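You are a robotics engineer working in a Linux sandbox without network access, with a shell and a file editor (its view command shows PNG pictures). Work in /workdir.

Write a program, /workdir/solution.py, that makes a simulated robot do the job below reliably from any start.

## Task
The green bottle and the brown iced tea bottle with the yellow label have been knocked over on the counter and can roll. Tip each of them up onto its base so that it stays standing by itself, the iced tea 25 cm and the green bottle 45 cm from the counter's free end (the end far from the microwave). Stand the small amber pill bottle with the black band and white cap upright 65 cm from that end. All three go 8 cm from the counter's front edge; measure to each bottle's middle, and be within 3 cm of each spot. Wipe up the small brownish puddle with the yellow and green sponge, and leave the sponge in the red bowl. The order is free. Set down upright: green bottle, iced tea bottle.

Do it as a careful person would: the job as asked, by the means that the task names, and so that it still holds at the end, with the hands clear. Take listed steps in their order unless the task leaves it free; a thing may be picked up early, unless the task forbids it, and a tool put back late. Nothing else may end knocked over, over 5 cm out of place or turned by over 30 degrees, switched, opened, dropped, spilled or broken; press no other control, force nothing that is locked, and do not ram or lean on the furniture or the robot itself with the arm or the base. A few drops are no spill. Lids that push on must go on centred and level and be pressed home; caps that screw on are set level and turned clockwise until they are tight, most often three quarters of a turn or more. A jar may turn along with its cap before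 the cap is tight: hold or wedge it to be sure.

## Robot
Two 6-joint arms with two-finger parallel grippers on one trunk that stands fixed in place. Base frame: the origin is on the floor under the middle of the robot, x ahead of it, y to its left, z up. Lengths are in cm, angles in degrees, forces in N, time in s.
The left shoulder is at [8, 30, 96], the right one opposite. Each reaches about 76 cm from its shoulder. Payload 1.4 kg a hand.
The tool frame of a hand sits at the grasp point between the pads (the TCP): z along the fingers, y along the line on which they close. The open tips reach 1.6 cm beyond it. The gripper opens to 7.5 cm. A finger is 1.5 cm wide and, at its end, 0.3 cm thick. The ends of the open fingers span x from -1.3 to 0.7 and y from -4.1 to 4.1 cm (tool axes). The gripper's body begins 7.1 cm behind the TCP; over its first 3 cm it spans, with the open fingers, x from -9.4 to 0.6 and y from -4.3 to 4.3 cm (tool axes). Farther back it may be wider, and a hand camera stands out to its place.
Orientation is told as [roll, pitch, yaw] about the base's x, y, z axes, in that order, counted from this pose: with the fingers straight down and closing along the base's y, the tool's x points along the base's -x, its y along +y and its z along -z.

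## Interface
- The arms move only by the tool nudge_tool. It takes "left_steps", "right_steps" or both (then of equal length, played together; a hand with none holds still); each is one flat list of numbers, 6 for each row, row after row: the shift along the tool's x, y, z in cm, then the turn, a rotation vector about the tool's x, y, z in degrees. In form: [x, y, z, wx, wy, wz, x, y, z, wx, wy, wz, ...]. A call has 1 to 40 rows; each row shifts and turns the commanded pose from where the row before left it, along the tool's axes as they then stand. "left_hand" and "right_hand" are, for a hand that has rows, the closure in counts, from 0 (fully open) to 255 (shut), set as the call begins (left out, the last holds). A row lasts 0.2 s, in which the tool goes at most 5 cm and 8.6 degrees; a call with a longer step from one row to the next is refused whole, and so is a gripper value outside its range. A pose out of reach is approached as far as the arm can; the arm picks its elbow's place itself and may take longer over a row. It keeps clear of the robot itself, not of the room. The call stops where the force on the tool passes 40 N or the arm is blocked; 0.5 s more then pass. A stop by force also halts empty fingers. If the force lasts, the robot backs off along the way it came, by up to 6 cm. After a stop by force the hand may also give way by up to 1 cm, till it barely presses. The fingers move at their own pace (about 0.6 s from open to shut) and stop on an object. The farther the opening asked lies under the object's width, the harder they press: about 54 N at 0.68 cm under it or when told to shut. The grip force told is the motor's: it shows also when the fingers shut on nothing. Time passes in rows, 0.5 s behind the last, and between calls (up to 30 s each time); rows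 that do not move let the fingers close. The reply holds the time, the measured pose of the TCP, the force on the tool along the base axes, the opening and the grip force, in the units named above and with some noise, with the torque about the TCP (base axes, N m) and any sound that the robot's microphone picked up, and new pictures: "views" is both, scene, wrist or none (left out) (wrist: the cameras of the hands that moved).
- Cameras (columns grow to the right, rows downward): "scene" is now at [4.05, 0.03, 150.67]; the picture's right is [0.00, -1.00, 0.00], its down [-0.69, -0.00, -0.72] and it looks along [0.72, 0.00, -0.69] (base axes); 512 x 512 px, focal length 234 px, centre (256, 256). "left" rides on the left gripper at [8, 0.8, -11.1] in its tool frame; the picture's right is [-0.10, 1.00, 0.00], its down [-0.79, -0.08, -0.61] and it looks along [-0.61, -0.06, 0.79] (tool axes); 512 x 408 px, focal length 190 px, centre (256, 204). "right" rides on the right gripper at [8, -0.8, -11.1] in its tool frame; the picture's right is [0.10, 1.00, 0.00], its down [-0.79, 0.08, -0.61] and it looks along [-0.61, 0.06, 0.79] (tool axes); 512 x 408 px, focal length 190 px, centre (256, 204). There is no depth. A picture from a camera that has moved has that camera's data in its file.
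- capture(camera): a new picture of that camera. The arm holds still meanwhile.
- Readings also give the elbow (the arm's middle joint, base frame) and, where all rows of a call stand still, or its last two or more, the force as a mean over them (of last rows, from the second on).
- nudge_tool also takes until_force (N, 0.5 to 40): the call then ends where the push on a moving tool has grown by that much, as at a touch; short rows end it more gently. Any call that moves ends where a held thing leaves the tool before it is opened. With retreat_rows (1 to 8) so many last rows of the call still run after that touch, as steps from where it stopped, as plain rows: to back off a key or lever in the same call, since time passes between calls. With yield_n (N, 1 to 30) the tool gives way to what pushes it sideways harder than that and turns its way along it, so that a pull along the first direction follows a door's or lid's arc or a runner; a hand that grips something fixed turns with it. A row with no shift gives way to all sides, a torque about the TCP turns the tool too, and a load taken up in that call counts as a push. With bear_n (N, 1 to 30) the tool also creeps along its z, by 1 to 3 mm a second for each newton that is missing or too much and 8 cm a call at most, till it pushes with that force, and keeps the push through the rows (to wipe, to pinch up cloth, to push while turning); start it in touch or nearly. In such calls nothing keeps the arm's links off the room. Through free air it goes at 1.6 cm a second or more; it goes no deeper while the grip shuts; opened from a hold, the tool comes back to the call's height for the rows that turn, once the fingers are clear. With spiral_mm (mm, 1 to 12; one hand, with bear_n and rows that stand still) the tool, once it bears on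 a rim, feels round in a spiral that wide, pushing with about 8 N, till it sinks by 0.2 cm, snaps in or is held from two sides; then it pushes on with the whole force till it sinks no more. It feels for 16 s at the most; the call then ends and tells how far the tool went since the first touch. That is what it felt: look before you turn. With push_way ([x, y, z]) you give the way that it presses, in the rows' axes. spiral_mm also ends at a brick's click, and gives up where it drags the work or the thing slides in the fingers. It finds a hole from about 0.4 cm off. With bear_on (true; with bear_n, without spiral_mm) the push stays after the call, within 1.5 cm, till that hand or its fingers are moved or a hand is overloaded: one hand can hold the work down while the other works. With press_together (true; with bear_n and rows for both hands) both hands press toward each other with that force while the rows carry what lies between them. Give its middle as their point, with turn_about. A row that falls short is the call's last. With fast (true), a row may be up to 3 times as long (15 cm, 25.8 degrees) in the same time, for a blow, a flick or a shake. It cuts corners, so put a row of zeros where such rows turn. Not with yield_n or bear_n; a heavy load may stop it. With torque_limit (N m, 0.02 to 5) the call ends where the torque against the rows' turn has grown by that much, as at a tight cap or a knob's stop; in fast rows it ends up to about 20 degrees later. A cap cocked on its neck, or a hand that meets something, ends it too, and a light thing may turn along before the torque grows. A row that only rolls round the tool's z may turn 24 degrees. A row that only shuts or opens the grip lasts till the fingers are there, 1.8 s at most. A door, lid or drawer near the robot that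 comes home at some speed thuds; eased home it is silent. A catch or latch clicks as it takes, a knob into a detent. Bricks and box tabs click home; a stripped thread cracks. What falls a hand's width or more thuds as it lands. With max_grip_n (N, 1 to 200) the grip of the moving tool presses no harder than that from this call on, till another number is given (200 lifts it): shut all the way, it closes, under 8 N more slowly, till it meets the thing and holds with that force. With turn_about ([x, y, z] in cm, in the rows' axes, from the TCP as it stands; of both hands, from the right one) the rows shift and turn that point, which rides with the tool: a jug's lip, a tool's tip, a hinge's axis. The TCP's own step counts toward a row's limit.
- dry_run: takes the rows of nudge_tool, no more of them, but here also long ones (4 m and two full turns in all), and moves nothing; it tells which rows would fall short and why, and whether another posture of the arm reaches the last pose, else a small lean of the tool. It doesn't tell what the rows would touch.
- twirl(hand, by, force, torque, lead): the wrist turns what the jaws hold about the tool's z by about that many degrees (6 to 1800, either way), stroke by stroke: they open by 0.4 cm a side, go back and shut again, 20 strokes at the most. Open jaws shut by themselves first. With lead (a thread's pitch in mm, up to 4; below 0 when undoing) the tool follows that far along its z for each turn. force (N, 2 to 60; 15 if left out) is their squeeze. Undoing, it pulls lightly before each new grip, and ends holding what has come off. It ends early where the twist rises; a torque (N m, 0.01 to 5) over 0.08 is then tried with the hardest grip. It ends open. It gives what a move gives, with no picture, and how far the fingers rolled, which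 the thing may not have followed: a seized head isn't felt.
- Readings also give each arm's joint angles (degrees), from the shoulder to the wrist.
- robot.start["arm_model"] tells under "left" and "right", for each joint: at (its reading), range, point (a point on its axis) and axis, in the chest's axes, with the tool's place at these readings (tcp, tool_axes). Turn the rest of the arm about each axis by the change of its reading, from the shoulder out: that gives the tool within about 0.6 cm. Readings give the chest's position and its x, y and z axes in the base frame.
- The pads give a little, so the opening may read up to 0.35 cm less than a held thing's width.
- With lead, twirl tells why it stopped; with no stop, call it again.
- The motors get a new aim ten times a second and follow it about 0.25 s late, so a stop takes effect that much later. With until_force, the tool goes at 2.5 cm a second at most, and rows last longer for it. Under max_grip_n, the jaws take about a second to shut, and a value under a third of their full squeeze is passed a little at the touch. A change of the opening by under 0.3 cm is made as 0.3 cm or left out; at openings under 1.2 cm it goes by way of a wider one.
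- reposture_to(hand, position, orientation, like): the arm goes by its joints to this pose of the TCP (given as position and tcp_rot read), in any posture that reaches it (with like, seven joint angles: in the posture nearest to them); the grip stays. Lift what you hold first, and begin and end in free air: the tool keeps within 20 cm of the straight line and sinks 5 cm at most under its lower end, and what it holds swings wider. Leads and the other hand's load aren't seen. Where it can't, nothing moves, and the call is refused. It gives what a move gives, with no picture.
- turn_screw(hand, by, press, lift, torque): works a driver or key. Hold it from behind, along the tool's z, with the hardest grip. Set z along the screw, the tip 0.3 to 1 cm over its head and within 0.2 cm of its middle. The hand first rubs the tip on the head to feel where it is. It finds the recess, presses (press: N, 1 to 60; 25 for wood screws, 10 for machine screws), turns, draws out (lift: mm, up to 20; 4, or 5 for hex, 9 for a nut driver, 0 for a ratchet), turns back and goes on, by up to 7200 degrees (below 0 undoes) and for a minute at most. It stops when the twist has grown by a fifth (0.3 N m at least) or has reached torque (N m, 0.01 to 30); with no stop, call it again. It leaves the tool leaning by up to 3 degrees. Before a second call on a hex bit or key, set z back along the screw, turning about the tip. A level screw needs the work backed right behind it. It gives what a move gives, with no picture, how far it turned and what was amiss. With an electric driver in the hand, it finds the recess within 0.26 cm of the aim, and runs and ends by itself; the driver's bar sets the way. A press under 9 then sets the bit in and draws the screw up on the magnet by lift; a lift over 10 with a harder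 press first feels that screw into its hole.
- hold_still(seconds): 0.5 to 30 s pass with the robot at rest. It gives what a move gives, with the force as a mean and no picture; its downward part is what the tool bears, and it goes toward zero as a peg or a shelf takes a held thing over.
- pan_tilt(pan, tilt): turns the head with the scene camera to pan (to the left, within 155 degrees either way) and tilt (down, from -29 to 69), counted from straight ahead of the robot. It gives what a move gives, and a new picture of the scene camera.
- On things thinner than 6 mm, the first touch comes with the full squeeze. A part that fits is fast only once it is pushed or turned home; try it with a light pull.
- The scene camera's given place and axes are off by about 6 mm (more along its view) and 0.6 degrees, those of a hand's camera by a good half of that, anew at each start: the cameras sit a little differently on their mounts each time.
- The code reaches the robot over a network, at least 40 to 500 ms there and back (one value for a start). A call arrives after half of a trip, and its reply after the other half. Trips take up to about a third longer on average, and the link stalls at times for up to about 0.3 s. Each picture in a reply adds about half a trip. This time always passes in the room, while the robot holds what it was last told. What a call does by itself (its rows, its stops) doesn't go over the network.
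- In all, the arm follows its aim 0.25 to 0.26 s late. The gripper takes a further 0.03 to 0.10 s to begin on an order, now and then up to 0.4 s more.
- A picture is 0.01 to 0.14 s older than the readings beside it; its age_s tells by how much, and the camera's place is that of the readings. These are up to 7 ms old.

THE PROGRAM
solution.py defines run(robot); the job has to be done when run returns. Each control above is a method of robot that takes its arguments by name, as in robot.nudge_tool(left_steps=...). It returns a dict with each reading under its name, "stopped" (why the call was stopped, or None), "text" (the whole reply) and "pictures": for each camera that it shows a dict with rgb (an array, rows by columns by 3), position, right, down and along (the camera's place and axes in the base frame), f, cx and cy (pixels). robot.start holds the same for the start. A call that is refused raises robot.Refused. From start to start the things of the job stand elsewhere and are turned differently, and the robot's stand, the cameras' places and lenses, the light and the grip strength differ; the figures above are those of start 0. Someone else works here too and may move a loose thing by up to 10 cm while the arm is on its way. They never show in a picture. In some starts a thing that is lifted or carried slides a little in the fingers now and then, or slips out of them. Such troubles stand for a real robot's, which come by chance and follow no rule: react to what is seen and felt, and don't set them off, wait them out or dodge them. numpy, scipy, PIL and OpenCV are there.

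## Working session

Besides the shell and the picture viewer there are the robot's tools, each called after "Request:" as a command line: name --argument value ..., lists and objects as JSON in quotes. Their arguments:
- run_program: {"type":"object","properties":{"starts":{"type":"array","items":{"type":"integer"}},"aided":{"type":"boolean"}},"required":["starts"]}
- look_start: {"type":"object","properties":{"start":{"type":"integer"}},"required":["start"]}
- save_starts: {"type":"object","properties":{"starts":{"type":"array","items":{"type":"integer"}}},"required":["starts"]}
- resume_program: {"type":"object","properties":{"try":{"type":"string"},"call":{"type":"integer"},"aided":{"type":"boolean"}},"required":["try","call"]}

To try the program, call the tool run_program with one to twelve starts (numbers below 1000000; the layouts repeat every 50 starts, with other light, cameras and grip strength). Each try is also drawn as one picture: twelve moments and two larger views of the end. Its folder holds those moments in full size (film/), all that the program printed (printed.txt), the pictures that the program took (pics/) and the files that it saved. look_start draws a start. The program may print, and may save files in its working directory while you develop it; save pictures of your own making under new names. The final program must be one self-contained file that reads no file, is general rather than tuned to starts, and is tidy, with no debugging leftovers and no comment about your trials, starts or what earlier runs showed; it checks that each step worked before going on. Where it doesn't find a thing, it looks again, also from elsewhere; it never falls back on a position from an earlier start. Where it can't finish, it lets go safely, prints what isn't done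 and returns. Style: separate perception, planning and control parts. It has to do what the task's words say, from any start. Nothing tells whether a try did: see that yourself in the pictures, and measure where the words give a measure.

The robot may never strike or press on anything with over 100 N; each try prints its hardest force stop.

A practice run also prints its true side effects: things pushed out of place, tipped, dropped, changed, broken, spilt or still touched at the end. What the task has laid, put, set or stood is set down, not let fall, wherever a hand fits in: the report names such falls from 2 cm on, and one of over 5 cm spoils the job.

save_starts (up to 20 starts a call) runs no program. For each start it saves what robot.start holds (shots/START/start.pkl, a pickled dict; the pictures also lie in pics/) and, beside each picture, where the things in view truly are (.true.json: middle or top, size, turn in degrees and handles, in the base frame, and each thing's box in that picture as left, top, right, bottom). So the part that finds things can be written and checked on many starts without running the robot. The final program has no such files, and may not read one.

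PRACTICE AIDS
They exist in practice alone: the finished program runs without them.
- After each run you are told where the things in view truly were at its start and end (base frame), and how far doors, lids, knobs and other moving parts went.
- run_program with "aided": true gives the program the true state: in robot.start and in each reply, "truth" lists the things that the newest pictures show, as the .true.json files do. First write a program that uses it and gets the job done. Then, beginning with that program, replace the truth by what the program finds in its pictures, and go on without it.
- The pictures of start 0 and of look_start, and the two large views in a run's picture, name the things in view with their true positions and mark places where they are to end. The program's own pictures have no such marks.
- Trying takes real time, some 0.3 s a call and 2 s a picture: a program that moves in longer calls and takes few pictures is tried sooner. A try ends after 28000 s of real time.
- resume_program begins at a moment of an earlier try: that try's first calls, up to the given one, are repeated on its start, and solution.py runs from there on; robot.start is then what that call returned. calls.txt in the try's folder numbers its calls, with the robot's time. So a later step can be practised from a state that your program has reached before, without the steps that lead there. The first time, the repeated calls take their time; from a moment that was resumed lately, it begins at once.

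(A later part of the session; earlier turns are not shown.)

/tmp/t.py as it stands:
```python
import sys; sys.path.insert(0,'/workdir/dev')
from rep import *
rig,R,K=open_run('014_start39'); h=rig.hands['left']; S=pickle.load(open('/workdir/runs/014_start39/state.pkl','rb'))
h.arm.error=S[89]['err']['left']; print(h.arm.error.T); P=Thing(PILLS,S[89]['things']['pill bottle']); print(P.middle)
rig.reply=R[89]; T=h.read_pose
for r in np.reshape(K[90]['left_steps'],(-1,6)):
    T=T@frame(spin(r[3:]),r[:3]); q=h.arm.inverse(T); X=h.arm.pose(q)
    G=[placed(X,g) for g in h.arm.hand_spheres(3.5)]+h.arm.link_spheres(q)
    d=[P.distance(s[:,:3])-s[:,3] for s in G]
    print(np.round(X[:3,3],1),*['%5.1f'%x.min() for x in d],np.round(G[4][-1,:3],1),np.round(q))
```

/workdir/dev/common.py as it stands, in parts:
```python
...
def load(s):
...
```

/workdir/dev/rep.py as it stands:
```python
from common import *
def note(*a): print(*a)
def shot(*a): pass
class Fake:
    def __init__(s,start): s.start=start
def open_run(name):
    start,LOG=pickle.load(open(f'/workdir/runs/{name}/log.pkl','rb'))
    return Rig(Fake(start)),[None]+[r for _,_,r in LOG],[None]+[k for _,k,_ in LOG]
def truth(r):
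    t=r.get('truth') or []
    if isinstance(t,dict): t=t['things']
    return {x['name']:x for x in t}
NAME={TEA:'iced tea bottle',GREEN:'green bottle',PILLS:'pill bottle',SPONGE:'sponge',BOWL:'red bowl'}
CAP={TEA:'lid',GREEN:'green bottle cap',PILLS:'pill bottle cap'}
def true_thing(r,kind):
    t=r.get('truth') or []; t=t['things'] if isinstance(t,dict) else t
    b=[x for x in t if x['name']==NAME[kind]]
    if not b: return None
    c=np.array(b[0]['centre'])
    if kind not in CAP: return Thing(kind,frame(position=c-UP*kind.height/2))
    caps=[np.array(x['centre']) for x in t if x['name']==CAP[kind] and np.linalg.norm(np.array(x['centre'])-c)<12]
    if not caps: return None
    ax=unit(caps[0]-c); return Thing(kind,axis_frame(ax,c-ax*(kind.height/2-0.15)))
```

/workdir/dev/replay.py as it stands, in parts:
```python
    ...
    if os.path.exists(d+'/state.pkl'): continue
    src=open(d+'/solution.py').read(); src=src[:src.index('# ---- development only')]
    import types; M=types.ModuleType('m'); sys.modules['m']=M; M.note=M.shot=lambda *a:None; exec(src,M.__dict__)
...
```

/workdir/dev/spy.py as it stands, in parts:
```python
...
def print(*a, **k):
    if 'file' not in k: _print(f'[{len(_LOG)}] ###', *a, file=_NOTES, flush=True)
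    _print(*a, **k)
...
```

```bash
cd /workdir; export OMP_NUM_THREADS=1; rm runs/014_start39/state.pkl; sed -i "s|src=open(d+'/solution.py').read(); src=src\[:src.index('# ---- development only')\]|full=open(d+'/solution.py').read(); src=full[:full.index('# ---- development only')]+full[full.index(\"open('log.pkl', 'wb'))\")+22:]|" dev/replay.py; python3 dev/replay.py 014_start39; python3 /tmp/t.py
```

```text
Starting over with the sponge: the left arm was stopped: stopped in row 3 (left hand): the force on the tool passed its limit at 40 N (the readings are from after the stop); the commanded pose is now the measured one
[[-1.94  4.9  -0.03  0.63  1.44 -1.5 ]
 [-0.77 -0.28 -0.96  0.39  0.02  1.25]]
[57.61 25.75 98.7 ]
[40.1 45.  99. ]  20.8  24.0  22.2  26.0  30.3  42.9  33.2  30.1 [26.4 45.5 97.8] [-35. -17. 133.   4.  63. -20.]
[40.9 45.2 99.5]  20.4  23.7  21.9  25.6  29.7  42.9  32.8  29.6 [27.2 45.5 98.3] [-34. -16. 132.   4.  64. -19.]
[ 42.1  45.4 100.3]  19.7  23.1  21.2  24.8  28.8  42.8  32.1  28.8 [28.4 45.6 99.1] [-32. -14. 128.   5.  66. -18.]
[ 43.3  45.5 101.1]  18.9  22.5  20.6  24.1  27.8  42.7  31.4  28.0 [ 29.7  45.6 100. ] [-31. -12. 125.   5.  67. -17.]
[ 44.6  45.6 101.9]  18.2  21.9  20.0  23.3  26.8  42.6  30.7  27.2 [ 30.9  45.5 100.8] [-29. -10. 122.   6.  69. -16.]
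[ 45.9  45.6 102.7]  17.5  21.3  19.4  22.6  25.9  42.5  30.0  26.4 [ 32.2  45.4 101.5] [-28.  -8. 118.   7.  71. -15.]
[ 47.1  45.6 103.4]  16.9  20.8  18.7  21.8  24.9  42.4  29.2  25.5 [ 33.5  45.2 102.3] [-26.  -6. 115.   7.  73. -14.]
[ 48.4  45.4 104.1]  16.2  20.2  17.9  21.1  23.9  42.2  28.5  24.7 [ 34.8  44.9 103. ] [-25.  -4. 112.   8.  75. -13.]
[ 49.7  45.2 104.8]  15.6  19.7  17.2  20.4  23.0  42.1  27.8  23.9 [ 36.1  44.6 103.6] [-24.  -2. 109.   9.  76. -12.]
[ 51.   45.  105.5]  15.0  19.1  16.3  19.7  22.0  41.7  27.1  23.1 [ 37.4  44.2 104.2] [-22.   1. 105.   9.  78. -11.]
[ 52.3  44.7 106.1]  14.4  18.6  15.4  19.0  21.0  41.4  26.3  22.3 [ 38.7  43.8 104.8] [-21.   3. 102.  10.  80. -10.]
[ 53.6  44.3 106.8]  13.7  18.0  14.6  18.3  20.1  41.0  25.6  21.5 [ 40.   43.2 105.4] [-19.   5.  99.  11.  82.  -9.]
[ 54.9  43.8 107.4]  13.0  17.4  13.8  17.7  18.8  40.6  24.9  20.7 [ 41.3  42.7 105.9] [-18.   7.  95.  12.  84.  -8.]
[ 56.2  43.3 107.9]  12.3  16.9  13.1  17.1  17.5  40.0  24.1  20.0 [ 42.6  42.  106.4] [-16.   9.  92.  12.  86.  -7.]
[ 57.4  42.7 108.5]  11.7  16.4  12.4  16.5  16.1  39.3  23.4  19.2 [ 43.9  41.3 106.9] [-14.  11.  89.  13.  88.  -6.]
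[ 58.6  42.1 109. ]  11.2  15.8  11.8  16.0  14.8  38.6  22.7  18.5 [ 45.1  40.5 107.3] [-13.  13.  85.  14.  89.  -5.]
[ 59.8  41.4 109.5]  10.7  15.3  11.3  15.4  13.4  37.9  22.0  17.8 [ 46.3  39.6 107.7] [-11.  15.  82.  14.  91.  -4.]
[ 61.   40.6 110. ]  10.3  14.7  10.9  15.0  12.0  37.2  21.4  17.2 [ 47.5  38.7 108. ] [-10.  18.  79.  15.  93.  -3.]
[ 62.1  39.7 110.4]  10.0  14.2  10.5  14.5  10.7  36.2  20.7  16.6 [ 48.7  37.7 108.3] [-8. 20. 75. 16. 95. -2.]
[ 63.2  38.8 110.8]   9.8  13.7  10.3  14.2   9.3  35.2  20.1  16.1 [ 49.8  36.6 108.6] [-7. 22. 72. 17. 97. -1.]
[ 64.2  37.9 111.2]   9.7  13.2  10.1  13.9   7.9  34.1  19.5  15.6 [ 50.9  35.5 108.9] [-5. 24. 68. 17. 99.  0.]
[ 65.2  36.8 111.5]   9.7  12.7  10.1  13.6   6.6  33.0  18.9  15.2 [ 52.   34.3 109.1] [ -4.  26.  65.  18. 101.   1.]
[ 66.2  35.7 111.8]   9.7  12.3  10.1  13.4   5.4  32.0  18.4  14.8 [ 53.   33.1 109.2] [ -2.  28.  61.  19. 103.   2.]
[ 67.1  34.6 112.1]   9.8  11.8  10.2  13.3   4.2  30.9  17.9  14.6 [ 53.9  31.8 109.4] [ -1.  31.  58.  20. 105.   3.]
[ 67.9  33.4 112.4]  10.0  11.4  10.4  13.2   3.3  29.9  17.5  14.4 [ 54.8  30.4 109.5] [  1.  33.  54.  20. 107.   4.]
[ 68.6  32.1 112.6]  10.2  11.1  10.6  13.2   2.8  28.8  17.1  14.3 [ 55.6  29.  109.5] [  3.  35.  51.  21. 109.   5.]
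[ 69.3  30.8 112.8]  10.6  10.9  10.7  13.2   2.6  27.8  16.8  14.2 [ 56.4  27.6 109.5] [  4.  37.  47.  22. 111.   6.]
[ 69.9  29.5 113. ]  10.9  10.7  10.7  13.2   2.6  26.9  16.5  14.2 [ 57.1  26.1 109.5] [  6.  40.  44.  23. 113.   8.]
[ 70.4  28.1 113.1]  11.3  10.5  10.7  13.2   2.6  25.9  16.2  14.1 [ 57.7  24.5 109.5] [  7.  42.  40.  23. 115.   9.]
[ 70.9  26.7 113.2]  11.8  10.4  10.5  13.2   2.5  25.0  16.1  14.1 [ 58.3  23.  109.4] [  9.  44.  37.  24. 117.  10.]
[ 71.6  25.5 113. ]  12.2  10.4  10.3  13.1   2.3  24.3  15.5  13.7 [ 59.  22. 109.] [ 10.  46.  35.  23. 117.   9.]
[ 72.6  24.4 112.7]  12.5  10.5  10.1  12.7   2.1  23.6  14.5  13.0 [ 59.9  21.5 108.4] [ 11.  48.  34.  20. 115.   7.]
[ 73.5  23.3 112.2]  12.8  10.5  10.0  12.3   2.1  23.0  13.4  12.3 [ 60.7  21.  107.6] [ 11.  49.  33.  18. 113.   6.]
[ 74.   22.4 111.1]  12.7  10.1   9.3  11.6   2.1  22.7  12.3  11.4 [ 61.2  20.4 106.5] [ 12.  50.  34.  16. 113.   5.]
[ 74.5  21.6 110. ]  12.6   9.9   8.8  10.9   2.5  22.3  11.3  10.5 [ 61.7  19.8 105.4] [ 12.  51.  35.  14. 113.   5.]
[ 74.9  20.7 108.8]  12.8   9.7   8.4  10.3   3.2  22.0  10.2   9.7 [ 62.1  19.2 104.2] [ 13.  53.  36.  12. 113.   4.]
[ 75.3  19.8 107.7]  13.0   9.7   8.1   9.6   4.0  21.7   9.2   8.9 [ 62.5  18.6 103.1] [ 14.  54.  37.  10. 113.   3.]
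[ 75.6  19.3 106.9]  13.2   9.8   8.0   9.3   4.5  21.5   8.6   8.5 [ 62.7  18.2 102.3] [ 14.  54.  37.   9. 112.   3.]
[ 75.7  19.  106.5]  13.3   9.8   8.0   9.1   4.8  21.4   8.3   8.3 [ 62.8  18.  101.9] [ 14.  55.  37.   8. 112.   3.]
```

```bash
cd /workdir; export OMP_NUM_THREADS=1; python3 - <<'EOF'
import json,numpy as np,pickle
for s in (0,1,15,34,39):
    for c in ('left','scene'):
        for x in json.load(open(f'/workdir/shots/{s}/pics/000_{c}.true.json'))['things']:
            if x['name']=='sponge': print(s,c,{k:v for k,v in x.items() if k!='box'})
s,L=pickle.load(open('runs/013_start165/log.pkl','rb'))
for i in (88,93):
    t=L[i][2]['truth']; t=t['things'] if isinstance(t,dict) else t
    print([x for x in t if x['name']=='sponge'])
EOF
grep -h "moved sponge" runs/01[34]*/notes.txt | sed 's/.*\[//; s/\].*//' | awk '{printf "%s ", $3}'; echo;  grep -h "moved red" runs/01[34]*/notes.txt | sed 's/.*\[//; s/\].*//' | awk '{printf "%s ", $3}'
```

```text
0 left {'name': 'sponge', 'centre': [46.7, 53.6, 94.1], 'corners': [[42.4, 56.8, 94.2], [42.1, 50.8, 92.8], [51.0, 50.4, 92.8], [51.3, 56.4, 92.8]], 'top_z': 95.7}
0 scene {'name': 'sponge', 'centre': [46.7, 53.6, 94.1], 'corners': [[42.4, 56.8, 94.2], [42.1, 50.8, 92.8], [51.0, 50.4, 92.8], [51.3, 56.4, 92.8]], 'top_z': 95.7}
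1 left {'name': 'sponge', 'centre': [40.6, 46.6, 94.1], 'corners': [[41.3, 51.9, 92.8], [35.4, 45.2, 92.8], [39.9, 41.3, 92.8], [45.8, 48.0, 94.2]], 'top_z': 95.7}
1 scene {'name': 'sponge', 'centre': [40.6, 46.6, 94.1], 'corners': [[41.3, 51.9, 92.8], [35.4, 45.2, 92.8], [39.9, 41.3, 92.8], [45.8, 48.0, 94.2]], 'top_z': 95.7}
15 left {'name': 'sponge', 'centre': [40.3, 47.3, 94.1], 'corners': [[40.0, 52.7, 94.2], [35.2, 49.1, 92.8], [40.6, 41.9, 92.8], [45.4, 45.5, 92.8]], 'top_z': 95.7}
15 scene {'name': 'sponge', 'centre': [40.3, 47.3, 94.1], 'corners': [[40.0, 52.7, 94.2], [35.2, 49.1, 92.8], [40.6, 41.9, 92.8], [45.4, 45.5, 92.8]], 'top_z': 95.7}
34 left {'name': 'sponge', 'centre': [44.8, 20.5, 94.1], 'corners': [[42.9, 25.6, 92.8], [40.8, 16.9, 94.2], [46.7, 15.4, 92.8], [48.8, 24.2, 92.8]], 'top_z': 95.7}
34 scene {'name': 'sponge', 'centre': [44.8, 20.5, 94.1], 'corners': [[42.9, 25.6, 92.8], [40.8, 16.9, 94.2], [46.7, 15.4, 92.8], [48.8, 24.2, 92.8]], 'top_z': 95.7}
39 left {'name': 'sponge', 'centre': [37.3, 39.1, 94.1], 'corners': [[41.6, 42.4, 92.8], [32.7, 41.8, 94.2], [33.0, 35.8, 95.4], [42.0, 36.4, 92.8]], 'top_z': 95.7}
39 scene {'name': 'sponge', 'centre': [37.3, 39.1, 94.1], 'corners': [[41.6, 42.4, 92.8], [32.7, 41.8, 94.2], [33.0, 35.8, 95.4], [42.0, 36.4, 92.8]], 'top_z': 95.7}
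[{'name': 'sponge', 'centre': [38.6, 46.1, 95.8], 'corners': [[36.0, 50.3, 93.8], [34.1, 48.0, 97.7], [41.2, 42.0, 97.6], [43.1, 44.3, 93.9]], 'top_z': 99.0}]
[{'name': 'sponge', 'centre': [39.4, 47.2, 95.8], 'corners': [[36.6, 51.2, 93.8], [34.8, 48.8, 97.7], [42.3, 43.3, 97.6], [44.1, 45.7, 93.9]], 'top_z': 99.0}]
0.18 -0.01 0.17 -0.08 0.13 -0.05 -0.08 0.09 0.18 -0.13 0.18 0.02 0.22 -0.16 0.06 0.14 0.19 -0.03 0.13 0.09 0.15 -0.05 0.33 0.11 0.02 0.22 0.06 0.01 0.03 0.01 0.08 0.07 0.09 0.1 0.12 0.17 0.03 -0.1 0.48 -0.01 0.19 -0.01 0.12 0. 0.03 0.09 0.23 -0.05 0.04 -0.01 0.12 -0.05 -0.02 0.06 0.05 -0.06 -0.02 -0.09 0.14 -0.06 0.04 0.11 0.08 -0.06 -0.04 -0.07 0.1 0.01 0.09 0.11 0.6 0.39 0.2 0.32 0.09 -0.14 0.06 0.03 0.17 -0.06 0.11 0.19 
-0.08 -0.02 -0.08 0.04 -0.12 -0.01 0.14 -0.08 -0.01 -0.44 0.06 -0.21 -0.09 -0.07 -0.49 0.01 0.56 0.03 -0.1 0. 0.09 1.1 
```

```bash
cd /workdir; ls; ls dev parts runs; wc -l parts/*.py; cat dev/b.sh
```

```text
dev
old
parts
pics
runs
shots
solution.py
start0
view
dev:
b.sh
bowl.py
build.sh
common.py
edge.py
errfit.py
handpic.py
ik.py
jumps.py
kin.py
lat.py
mont.py
montage.py
n.sh
only_sponge.py
ortho.py
prof.py
pud.py
reg.py
reg2.py
rep.py
replay.py
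slip.py
spy.py
stats.py
stray.py
sub.py
t_bowl.py
t_hand.py
t_kin.py
t_plan.py
t_reg.py
t_scene.py
t_sight.py
t_track.py
tips.py
x2.py
x3.py
x4.py

parts:
00_head.py
10_geom.py
20_world.py
30_percept.py
40_plan.py
50_control.py
60_job.py

runs:
004_start0
005_start0
005_start50
006_start2
007_start8
008_start8
009_start1
010_start10
010_start21
010_start3
010_start34
010_start37
010_start5
011_start0
011_start1
011_start10
011_start2
011_start21
011_start3
011_start34
011_start37
011_start4
011_start5
011_start6
011_start8
012_start10
012_start13
012_start21
012_start32
012_start34
012_start37
012_start39
012_start4
012_start41
012_start42
012_start49
012_start5
013_start157
013_start159
013_start161
013_start162
013_start164
013_start165
013_start166
013_start167
013_start168
013_start169
013_start170
013_start172
014_start157
014_start159
014_start161
014_start162
014_start165
014_start168
014_start34
014_start39
   13 parts/00_head.py
  229 parts/10_geom.py
  191 parts/20_world.py
  531 parts/30_percept.py
  368 parts/40_plan.py
  150 parts/50_control.py
  302 parts/60_job.py
 1784 total
#!/bin/bash
cd /workdir; cat parts/*.py dev/spy.py "$@" > solution.py; python3 -c "import solution"
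```

```bash
cd /workdir; cat parts/00_head.py parts/10_geom.py parts/20_world.py
```

```text
"""Stand three bottles on their spots, wipe up the puddle, leave the sponge in the bowl.

Lengths are in cm. Poses are 4x4 matrices in the base frame.
"""
from dataclasses import dataclass, field, replace
from functools import cache
from itertools import product

import cv2
import numpy as np
from scipy.optimize import least_squares, minimize
from scipy.spatial.transform import Rotation


# ======================================================================================
# Geometry and kinematics
# ======================================================================================

UP = np.array([0.0, 0.0, 1.0])
SIDES = ("left", "right")
FINGERS_DOWN = np.diag([-1.0, 1.0, -1.0])


def unit(v):
    v = np.asarray(v, float)
    return v / np.maximum(np.linalg.norm(v, axis=-1, keepdims=True), 1e-9)


def heading(degrees):
    a = np.radians(degrees)
    return np.stack([np.cos(a), np.sin(a), np.zeros_like(a)], -1)


def level_distance(a, b):
    return np.linalg.norm((a - b)[..., :2], axis=-1)


def angle_between(a, b):
    return np.degrees(np.arccos(np.clip(np.dot(unit(a), unit(b)), -1, 1)))


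def turn(axes, degrees):
    return Rotation.from_euler(axes, degrees, degrees=True).as_matrix()


def bearing(vector):
    return np.degrees(np.arctan2(vector[..., 1], vector[..., 0]))


def spin(vectors):
    """Rotation matrices for any array of rotation vectors in degrees."""
    vectors = np.nan_to_num(vectors)
    matrices = Rotation.from_rotvec(vectors.reshape(-1, 3), degrees=True).as_matrix()
    return matrices.reshape(vectors.shape + (3,))


def twist_of(rotation):
    return Rotation.from_matrix(rotation).as_rotvec(degrees=True)


def frame(rotation=np.eye(3), position=(0, 0, 0)):
    rotation, position = np.asarray(rotation, float), np.asarray(position, float)
    pose = np.zeros(np.broadcast_shapes(rotation.shape[:-2], position.shape[:-1]) + (4, 4))
    pose[..., :3, :3], pose[..., :3, 3], pose[..., 3, 3] = rotation, position, 1
    return pose


def axis_frame(axis, position):
    """A frame with its z along the axis and its y level."""
    z = unit(axis)
    y = unit(np.cross(z, UP)) if abs(z[2]) < 0.9 else unit(np.cross(z, [1.0, 0, 0]))
    return frame(np.stack([np.cross(y, z), y, z], -1), position)


def shifted(pose, offset):
    return frame(position=offset) @ pose


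def backed(pose, distance):
    """The tool pose drawn back along its fingers."""
    return pose @ frame(position=(0, 0, -distance))


def transform(pose, points):
    return points @ np.swapaxes(pose[..., :3, :3], -1, -2) + pose[..., None, :3, 3]


def pose_gap(a, b):
    """Distance in cm and in degrees between two poses."""
    return np.linalg.norm(a[:3, 3] - b[:3, 3]), np.linalg.norm(twist_of(a[:3, :3].T @ b[:3, :3]))


def close(a, b, distance, twist):
    return np.all(np.less(pose_gap(a, b), (distance, twist)))


def line(a, b, step=1.0):
    """Poses on the straight way from a to b, both included."""
    distance, twist = pose_gap(a, b)
    t = np.linspace(0, 1, int(max(distance, twist / 2.5) / step) + 2)[:, None]
    return frame(a[:3, :3] @ spin(t * twist_of(a[:3, :3].T @ b[:3, :3])),
                 a[:3, 3] + t * (b[:3, 3] - a[:3, 3]))


class Kinematics:
    """Closed-form model of one arm; joint angles in degrees, any number of poses at once."""

    SHOULDER, UPPER, BEND, LOWER, WRIST = 2.0, 26.4, 6.0, 24.5, 7.4
    FOREARM, CRANK = np.hypot(LOWER, BEND), np.arctan2(BEND, LOWER)
    TOOL = np.array([4.4, 0.0, 16.63])
    LOW = np.array([-148.0, -88.0, 26.0, -88.0, 2.0, -118.0])
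    HIGH = np.array([173.0, 118.0, 175.0, 88.0, 178.0, 118.0])

    def __init__(self, side):
        self.side, self.sign = side, 1 if side == "left" else -1
        self.base = np.array([6.0, 30.0 * self.sign, 96.0])

    def forward(self, joints):
        """Tool pose, and the places of shoulder, elbow, the forearm's bend and two wrist joints."""
        q = np.radians(joints)
        azimuth = -self.sign * q[..., 0]
        out = heading(np.degrees(azimuth))

        def direction(elevation):
            return out * np.cos(elevation)[..., None] + UP * np.sin(elevation)[..., None]

        forearm = np.pi / 2 - q[..., 1] - q[..., 2]
        pitch = q[..., 3] - forearm
        shoulder = self.base + self.SHOULDER * out
        elbow = shoulder + self.UPPER * direction(np.pi / 2 - q[..., 1])
        bend = elbow + self.BEND * direction(forearm + np.pi / 2)
        wrist = bend + self.LOWER * direction(forearm)
        hand = wrist + self.WRIST * direction(-pitch)
        yaw = (self.sign * (q[..., 4] - np.pi / 2))[..., None]
        roll = (-self.sign * q[..., 5])[..., None]
        z = np.cos(yaw) * direction(-pitch) + np.sin(yaw) * np.cross(UP, out)
        unrolled = direction(-pitch - np.pi / 2)
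        x = np.cos(roll) * unrolled + np.sin(roll) * np.cross(z, unrolled)
        rotation = np.stack([x, np.cross(z, x), z], -1)
        return (frame(rotation, hand + rotation @ self.TOOL),
                np.stack([shoulder, elbow, bend, wrist, hand], -2))

    def inverse(self, pose):
        """Joint angles for a tool pose; NaN where it is too far or too near."""
        x, z = pose[..., :3, 0], pose[..., :3, 2]
        hand = pose[..., :3, 3] - pose[..., :3, :3] @ self.TOOL - self.base
        azimuth = np.arctan2(hand[..., 1], hand[..., 0])
        out = heading(np.degrees(azimuth))
        yaw = np.arcsin(np.clip((z * np.cross(UP, out)).sum(-1), -1, 1))
        pitch = np.arctan2(-z[..., 2], (z * out).sum(-1))
        reach = (hand * out).sum(-1) - self.SHOULDER - self.WRIST * np.cos(pitch)
        rise = hand[..., 2] + self.WRIST * np.sin(pitch)
        span, a, b = np.hypot(reach, rise), self.UPPER, self.FOREARM
        with np.errstate(invalid="ignore"):
            upper = np.arctan2(rise, reach) + np.arccos((a * a + span**2 - b * b) / (2 * a * span))
            bend = np.pi - np.arccos((a * a + b * b - span**2) / (2 * a * b)) + self.CRANK
        unrolled = -np.sin(pitch)[..., None] * out - np.cos(pitch)[..., None] * UP
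        roll = np.arctan2((x * np.cross(z, unrolled)).sum(-1), (x * unrolled).sum(-1))
        return np.degrees(np.stack([-self.sign * azimuth, np.pi / 2 - upper, bend,
                                    pitch + upper - bend, np.pi / 2 + self.sign * yaw,
                                    -self.sign * roll], -1))

    def margin(self, joints):
        """Degrees left to the nearest joint limit."""
        room = np.minimum(joints - self.LOW, self.HIGH - joints).min(-1)
        return np.nan_to_num(room, nan=-99.0)


class Arm(Kinematics):
    """The kinematics, corrected by what pictures have shown of the readings' error.

    The real hand is turned and shifted against the readings by amounts that ride partly
    with the arm's upright plane and partly with the tool.
    """

    def __init__(self, side):
        super().__init__(side)
        self.error, self.doubt = np.zeros((6, 2)), np.eye(6)

    def carriers(self, read):
        out = unit((read[..., :3, 3] - read[..., :3, :3] @ self.TOOL - self.base) * [1, 1, 0])
        plane = np.stack([out, np.cross(UP, out), np.broadcast_to(UP, out.shape)], -1)
        return np.concatenate([plane, read[..., :3, :3]], -1)

    def corrected(self, pose, read, sign):
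        error = sign * self.carriers(read) @ self.error
        return frame(spin(error[..., 0]) @ pose[..., :3, :3], pose[..., :3, 3] + error[..., 1])

    def pose(self, joints):
        read = self.forward(joints)[0]
        return self.corrected(read, read, 1)

    def as_read(self, pose):
        read = pose
        for _ in range(3):
            read = self.corrected(pose, read, -1)
        return read

    def joints(self, pose):
        return self.inverse(self.as_read(pose))

    def learn(self, joints, seen):
        """A Kalman step that makes the model fit the pose in which the hand was seen."""
        read = self.forward(joints)[0]
        carriers, doubt = self.carriers(read), self.doubt + 0.04 * np.eye(6)
        gap = np.stack([twist_of(seen[:3, :3] @ read[:3, :3].T), seen[:3, 3] - read[:3, 3]], 1)
        gain = doubt @ carriers.T @ np.linalg.inv(carriers @ doubt @ carriers.T + 0.01 * np.eye(3))
        self.error = self.error + gain @ (gap - carriers @ self.error)
        self.doubt = doubt - gain @ carriers @ doubt

    def hand_spheres(self, opening):
        """Spheres (x, y, z, radius) in the tool frame: each finger, rack, motor, camera."""
        x, z, radius = np.transpose([
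            (0.4, 1.3, 0.3), (-1.0, 1.3, 0.3), (0.2, -0.4, 0.5), (-1.9, -0.4, 0.5),
            (0.0, -2.2, 0.7), (-3.3, -2.4, 0.7), (-0.3, -4.0, 1.0), (-2.6, -4.2, 1.0),
            (-4.8, -4.4, 0.9), (-0.5, -5.8, 1.2), (-4.0, -6.0, 1.2), (-7.8, -6.3, 1.2)])
        fingers = [np.stack([x, sign * (opening / 2 + radius), z, radius], 1) for sign in (-1, 1)]
        rack = np.array([(x, y, -8.2, 1.7) for x in (-1.1, -4.4, -7.7) for y in (-3.3, 0, 3.3)])
        motor = np.array([(-4.4, 0, -11.5, 3.2), (-4.4, 0, -14.0, 3.2)])
        y = 0.8 * self.sign
        camera = np.array([(0.5, 0, -12, 1.0), (2.8, y / 2, -11.8, 1.0), (5.2, y, -11.5, 1.0),
                           (8.0, y, -11.1, 2.0)])
        return fingers + [rack, motor, camera]

    def link_spheres(self, joints):
        """Spheres (x, y, z, radius) in the base frame: upper arm, forearm, wrist."""
        shoulder, elbow, bend, wrist, hand = np.moveaxis(self.forward(joints)[1], -2, 0)
        sideways = np.cross(UP, unit((shoulder - self.base) * [1, 1, 0]))
        yaw_motor = hand + 5.5 * np.cross(unit(hand - wrist), sideways)

        def chain(points, radius):
            points = np.stack(points, -2)
            return np.concatenate([points, np.full_like(points[..., :1], radius)], -1)

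        return [chain([shoulder + t * (elbow - shoulder) for t in (0.1, 0.4, 0.7, 1.0)], 5.5),
                chain([elbow] + [bend + t * (wrist - bend) for t in (0, 0.25, 0.5, 0.75, 1.0)], 4.8),
                chain([hand, yaw_motor], 4.0)]


def placed(pose, spheres):
    centres = transform(pose, spheres[:, :3])
    return np.concatenate([centres, np.broadcast_to(spheres[:, 3:], centres[..., :1].shape)], -1)

# ======================================================================================
# The things and the room
# ======================================================================================

COUNTER_TOP = 92.5
COUNTER_DEPTH = 68.0
FULL_OPENING = 7.5
FROM_FRONT_EDGE = 8.0
SPOT_TOLERANCE = 2.0


def band(low, high, low_radius, high_radius=None):
    """Outline points of a slice of a round thing."""
    ring = heading(np.arange(0.0, 360.0, 18.0))
    return np.vstack([ring * low_radius + UP * low, ring * (high_radius or low_radius) + UP * high])


def slab(low, high):
    """Outline points of a layer of the sponge, whose corners are rounded."""
    outline = [(4.5, 2.4), (4.3, 2.8), (3.9, 3.0)]
    return np.array([(x * sx, y * sy, z) for (x, y), sx, sy, z
                     in product(outline, (-1, 1), (-1, 1), (low, high))])


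@dataclass(frozen=True, eq=False)
class Kind:
    """What a thing looks like. Its frame lies in its base, with z toward its top."""

    name: str
    parts: tuple            # (colour or None for any, outline points) of convex parts
    tubes: tuple            # (low, high, inner radius, outer radius) of what can be bumped
    marker: tuple = ()      # a colour that gives the thing away, and its height over the base
    width: float = 0.0      # where it is gripped
    hold: float = 0.0       # height of the grip over its base
    from_end: float = 0.0   # a bottle's spot, from the counter's free end
    core: tuple = (0, 0)    # half length and width of a box that the tubes are wrapped round

    @property
    def height(self):
        return self.tubes[-1][1]

    @property
    def outline(self):
        return np.vstack([points for _, points in self.parts])

    @property
    def spheres(self):
        """Outline points, and balls along the axis that fill the gaps between them."""
        core = [(0, 0, z, min(outer, z, self.height - z)) for low, high, _, outer in self.tubes
                for z in np.arange(low + 1.5, high, 2.5)]
        points = self.outline[::1 if len(self.outline) < 50 else 3]
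        return np.vstack([np.pad(points, ((0, 0), (0, 1))), core])


TEA = Kind("iced tea bottle",
           ((None, band(0, 4.0, 3.2, 3.3)), ("label", band(4.0, 11.55, 3.33)),
            (None, band(11.55, 16.9, 3.3, 1.9)), (None, band(16.9, 18.45, 1.8)),
            ("teal", band(18.45, 20.5, 2.05))),
           ((0, 14.5, None, 3.3), (14.5, 20.6, None, 2.3)), ("teal", 19.5), 6.6, 9.0, 25.0)
GREEN = Kind("green bottle",
             (("green", np.vstack([band(0, 0.9, 2.1, 2.7), band(0.9, 9, 2.7)])),
              ("green", np.vstack([band(9, 10.6, 2.7, 2.3), band(10.6, 13.1, 2.3, 1.3)])),
              ("green", band(13.1, 15.3, 1.55))),
             ((0, 11, None, 2.7), (11, 15.3, None, 1.8)), ("green", 6.5), 5.4, 6.8, 45.0)
PILLS = Kind("pill bottle",
             (("pills", band(0, 6.2, 2.35)), ("black", band(6.2, 10.5, 2.35)),
              (None, band(10.5, 12.3, 2.5, 2.7)), ("white", band(12.3, 12.4, 2.7))),
             ((0, 11, None, 2.35), (11, 12.4, None, 2.7)), ("white", 11.8), 4.7, 7.5, 65.0)
SPONGE = Kind("sponge", (("yellow", slab(0, 2.4)), ("scourer", slab(2.4, 3.1))),
              ((0, 3.1, None, 0.6),), ("sponge", 1.55), 6.0, 2.2, core=(3.9, 2.4))
BOWL = Kind("red bowl",
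            (("bowl", np.vstack([band(0, 1.8, 3.5, 5.2), band(3.8, 5.9, 6.3, 7.0)])),),
            ((0, 0.7, None, 4.4), (0.7, 1.8, 3.9, 5.2), (1.8, 3.0, 5.0, 5.9),
             (3.0, 4.4, 5.7, 6.5), (4.4, 5.9, 6.3, 7.0)), ("bowl", 3.0))
BOTTLES = (GREEN, TEA, PILLS)
KINDS = BOTTLES + (SPONGE, BOWL)


@dataclass(eq=False)
class Thing:
    kind: Kind
    pose: np.ndarray

    @property
    def axis(self):
        return self.pose[:3, 2]

    @property
    def middle(self):
        return self.pose[:3, 3] + self.axis * self.kind.height / 2

    @property
    def upright(self):
        return self.axis[2] > 0.9

    @property
    def tall(self):
        return self.upright and self.kind in BOTTLES

    @property
    def on_edge(self):
        return self.kind is SPONGE and abs(self.axis[2]) < 0.5

    def moved(self, change):
        return Thing(self.kind, change @ self.pose)

    def distance(self, points):
        """Distance of points from the surface, negative inside."""
        local = (points - self.pose[:3, 3]) @ self.pose[:3, :3]
        x, y = (np.maximum(np.abs(local[..., i]) - self.kind.core[i], 0) for i in (0, 1))
        along, radius = local[..., 2], np.hypot(x, y)
        nearest = np.inf
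        for low, high, inner, outer in self.kind.tubes:
            a = np.maximum(low - along, along - high)
            b = radius - outer if inner is None else np.maximum(inner - radius, radius - outer)
            gap = np.hypot(np.maximum(a, 0), np.maximum(b, 0)) + np.minimum(np.maximum(a, b), 0)
            nearest = np.minimum(nearest, gap)
        return nearest


def standing(kind, place, yaw=0.0):
    return Thing(kind, frame(turn("z", yaw), [place[0], place[1], COUNTER_TOP]))


def lying(kind, middle, yaw):
    axis = heading(float(yaw))
    centre = np.array([middle[0], middle[1], COUNTER_TOP + kind.width / 2])
    return Thing(kind, axis_frame(axis, centre - axis * kind.height / 2))


def resting(kind, rotation):
    """A thing that is turned in some way and touches the counter with its lowest point."""
    return Thing(kind, frame(rotation, (COUNTER_TOP - (kind.outline @ rotation[2]).min()) * UP))


def cylinder(place, radius, height):
    """Something that only has to be kept clear of."""
    return standing(Kind("obstacle", ((None, band(0, height, radius)),), ((0, height, None, radius),)), place)


@dataclass
class Counter:
    """The counter's frame: x from the front edge to the wall, y from the free end."""

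    pose: np.ndarray

    def point(self, depth, from_end):
        return self.pose[:3, :3] @ [depth, from_end, 0.0] + self.pose[:3, 3]

    def local(self, points):
        return (points - self.pose[:3, 3]) @ self.pose[:3, :3]

    def spot(self, kind):
        return self.point(FROM_FRONT_EDGE, kind.from_end)

    def inset(self, points):
        """How far points lie inside the outline of the top."""
        x, y, _ = np.moveaxis(self.local(points), -1, 0)
        return np.minimum(np.minimum(x, y), COUNTER_DEPTH - x)

    def distance(self, points):
        x, y, z = np.moveaxis(self.local(points), -1, 0)
        handles = np.where(z < -6, 2.0, 0.0)
        gaps = np.stack([-x - handles, -y, z])
        block = np.linalg.norm(np.maximum(gaps, 0), axis=0) + np.minimum(gaps.max(0), 0)
        return np.minimum(block, COUNTER_DEPTH - x)


@dataclass
class World:
    """What is known of the counter, in the frame of the scene view that showed it."""

    view: "View"
    counter: Counter
    things: dict
    clutter: list
    puddle: np.ndarray = None

    def others(self, *kinds):
        return [thing for kind, thing in self.things.items() if kind not in kinds] + self.clutter

    def on_spot(self, kind):
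        bottle = self.things.get(kind)
        return bool(bottle) and bottle.upright and level_distance(
            bottle.middle, self.counter.spot(kind)) < SPOT_TOLERANCE

    @property
    def sponge_in_bowl(self):
        sponge, bowl = self.things.get(SPONGE), self.things.get(BOWL)
        return bool(sponge and bowl) and level_distance(sponge.middle, bowl.middle) < 4
```

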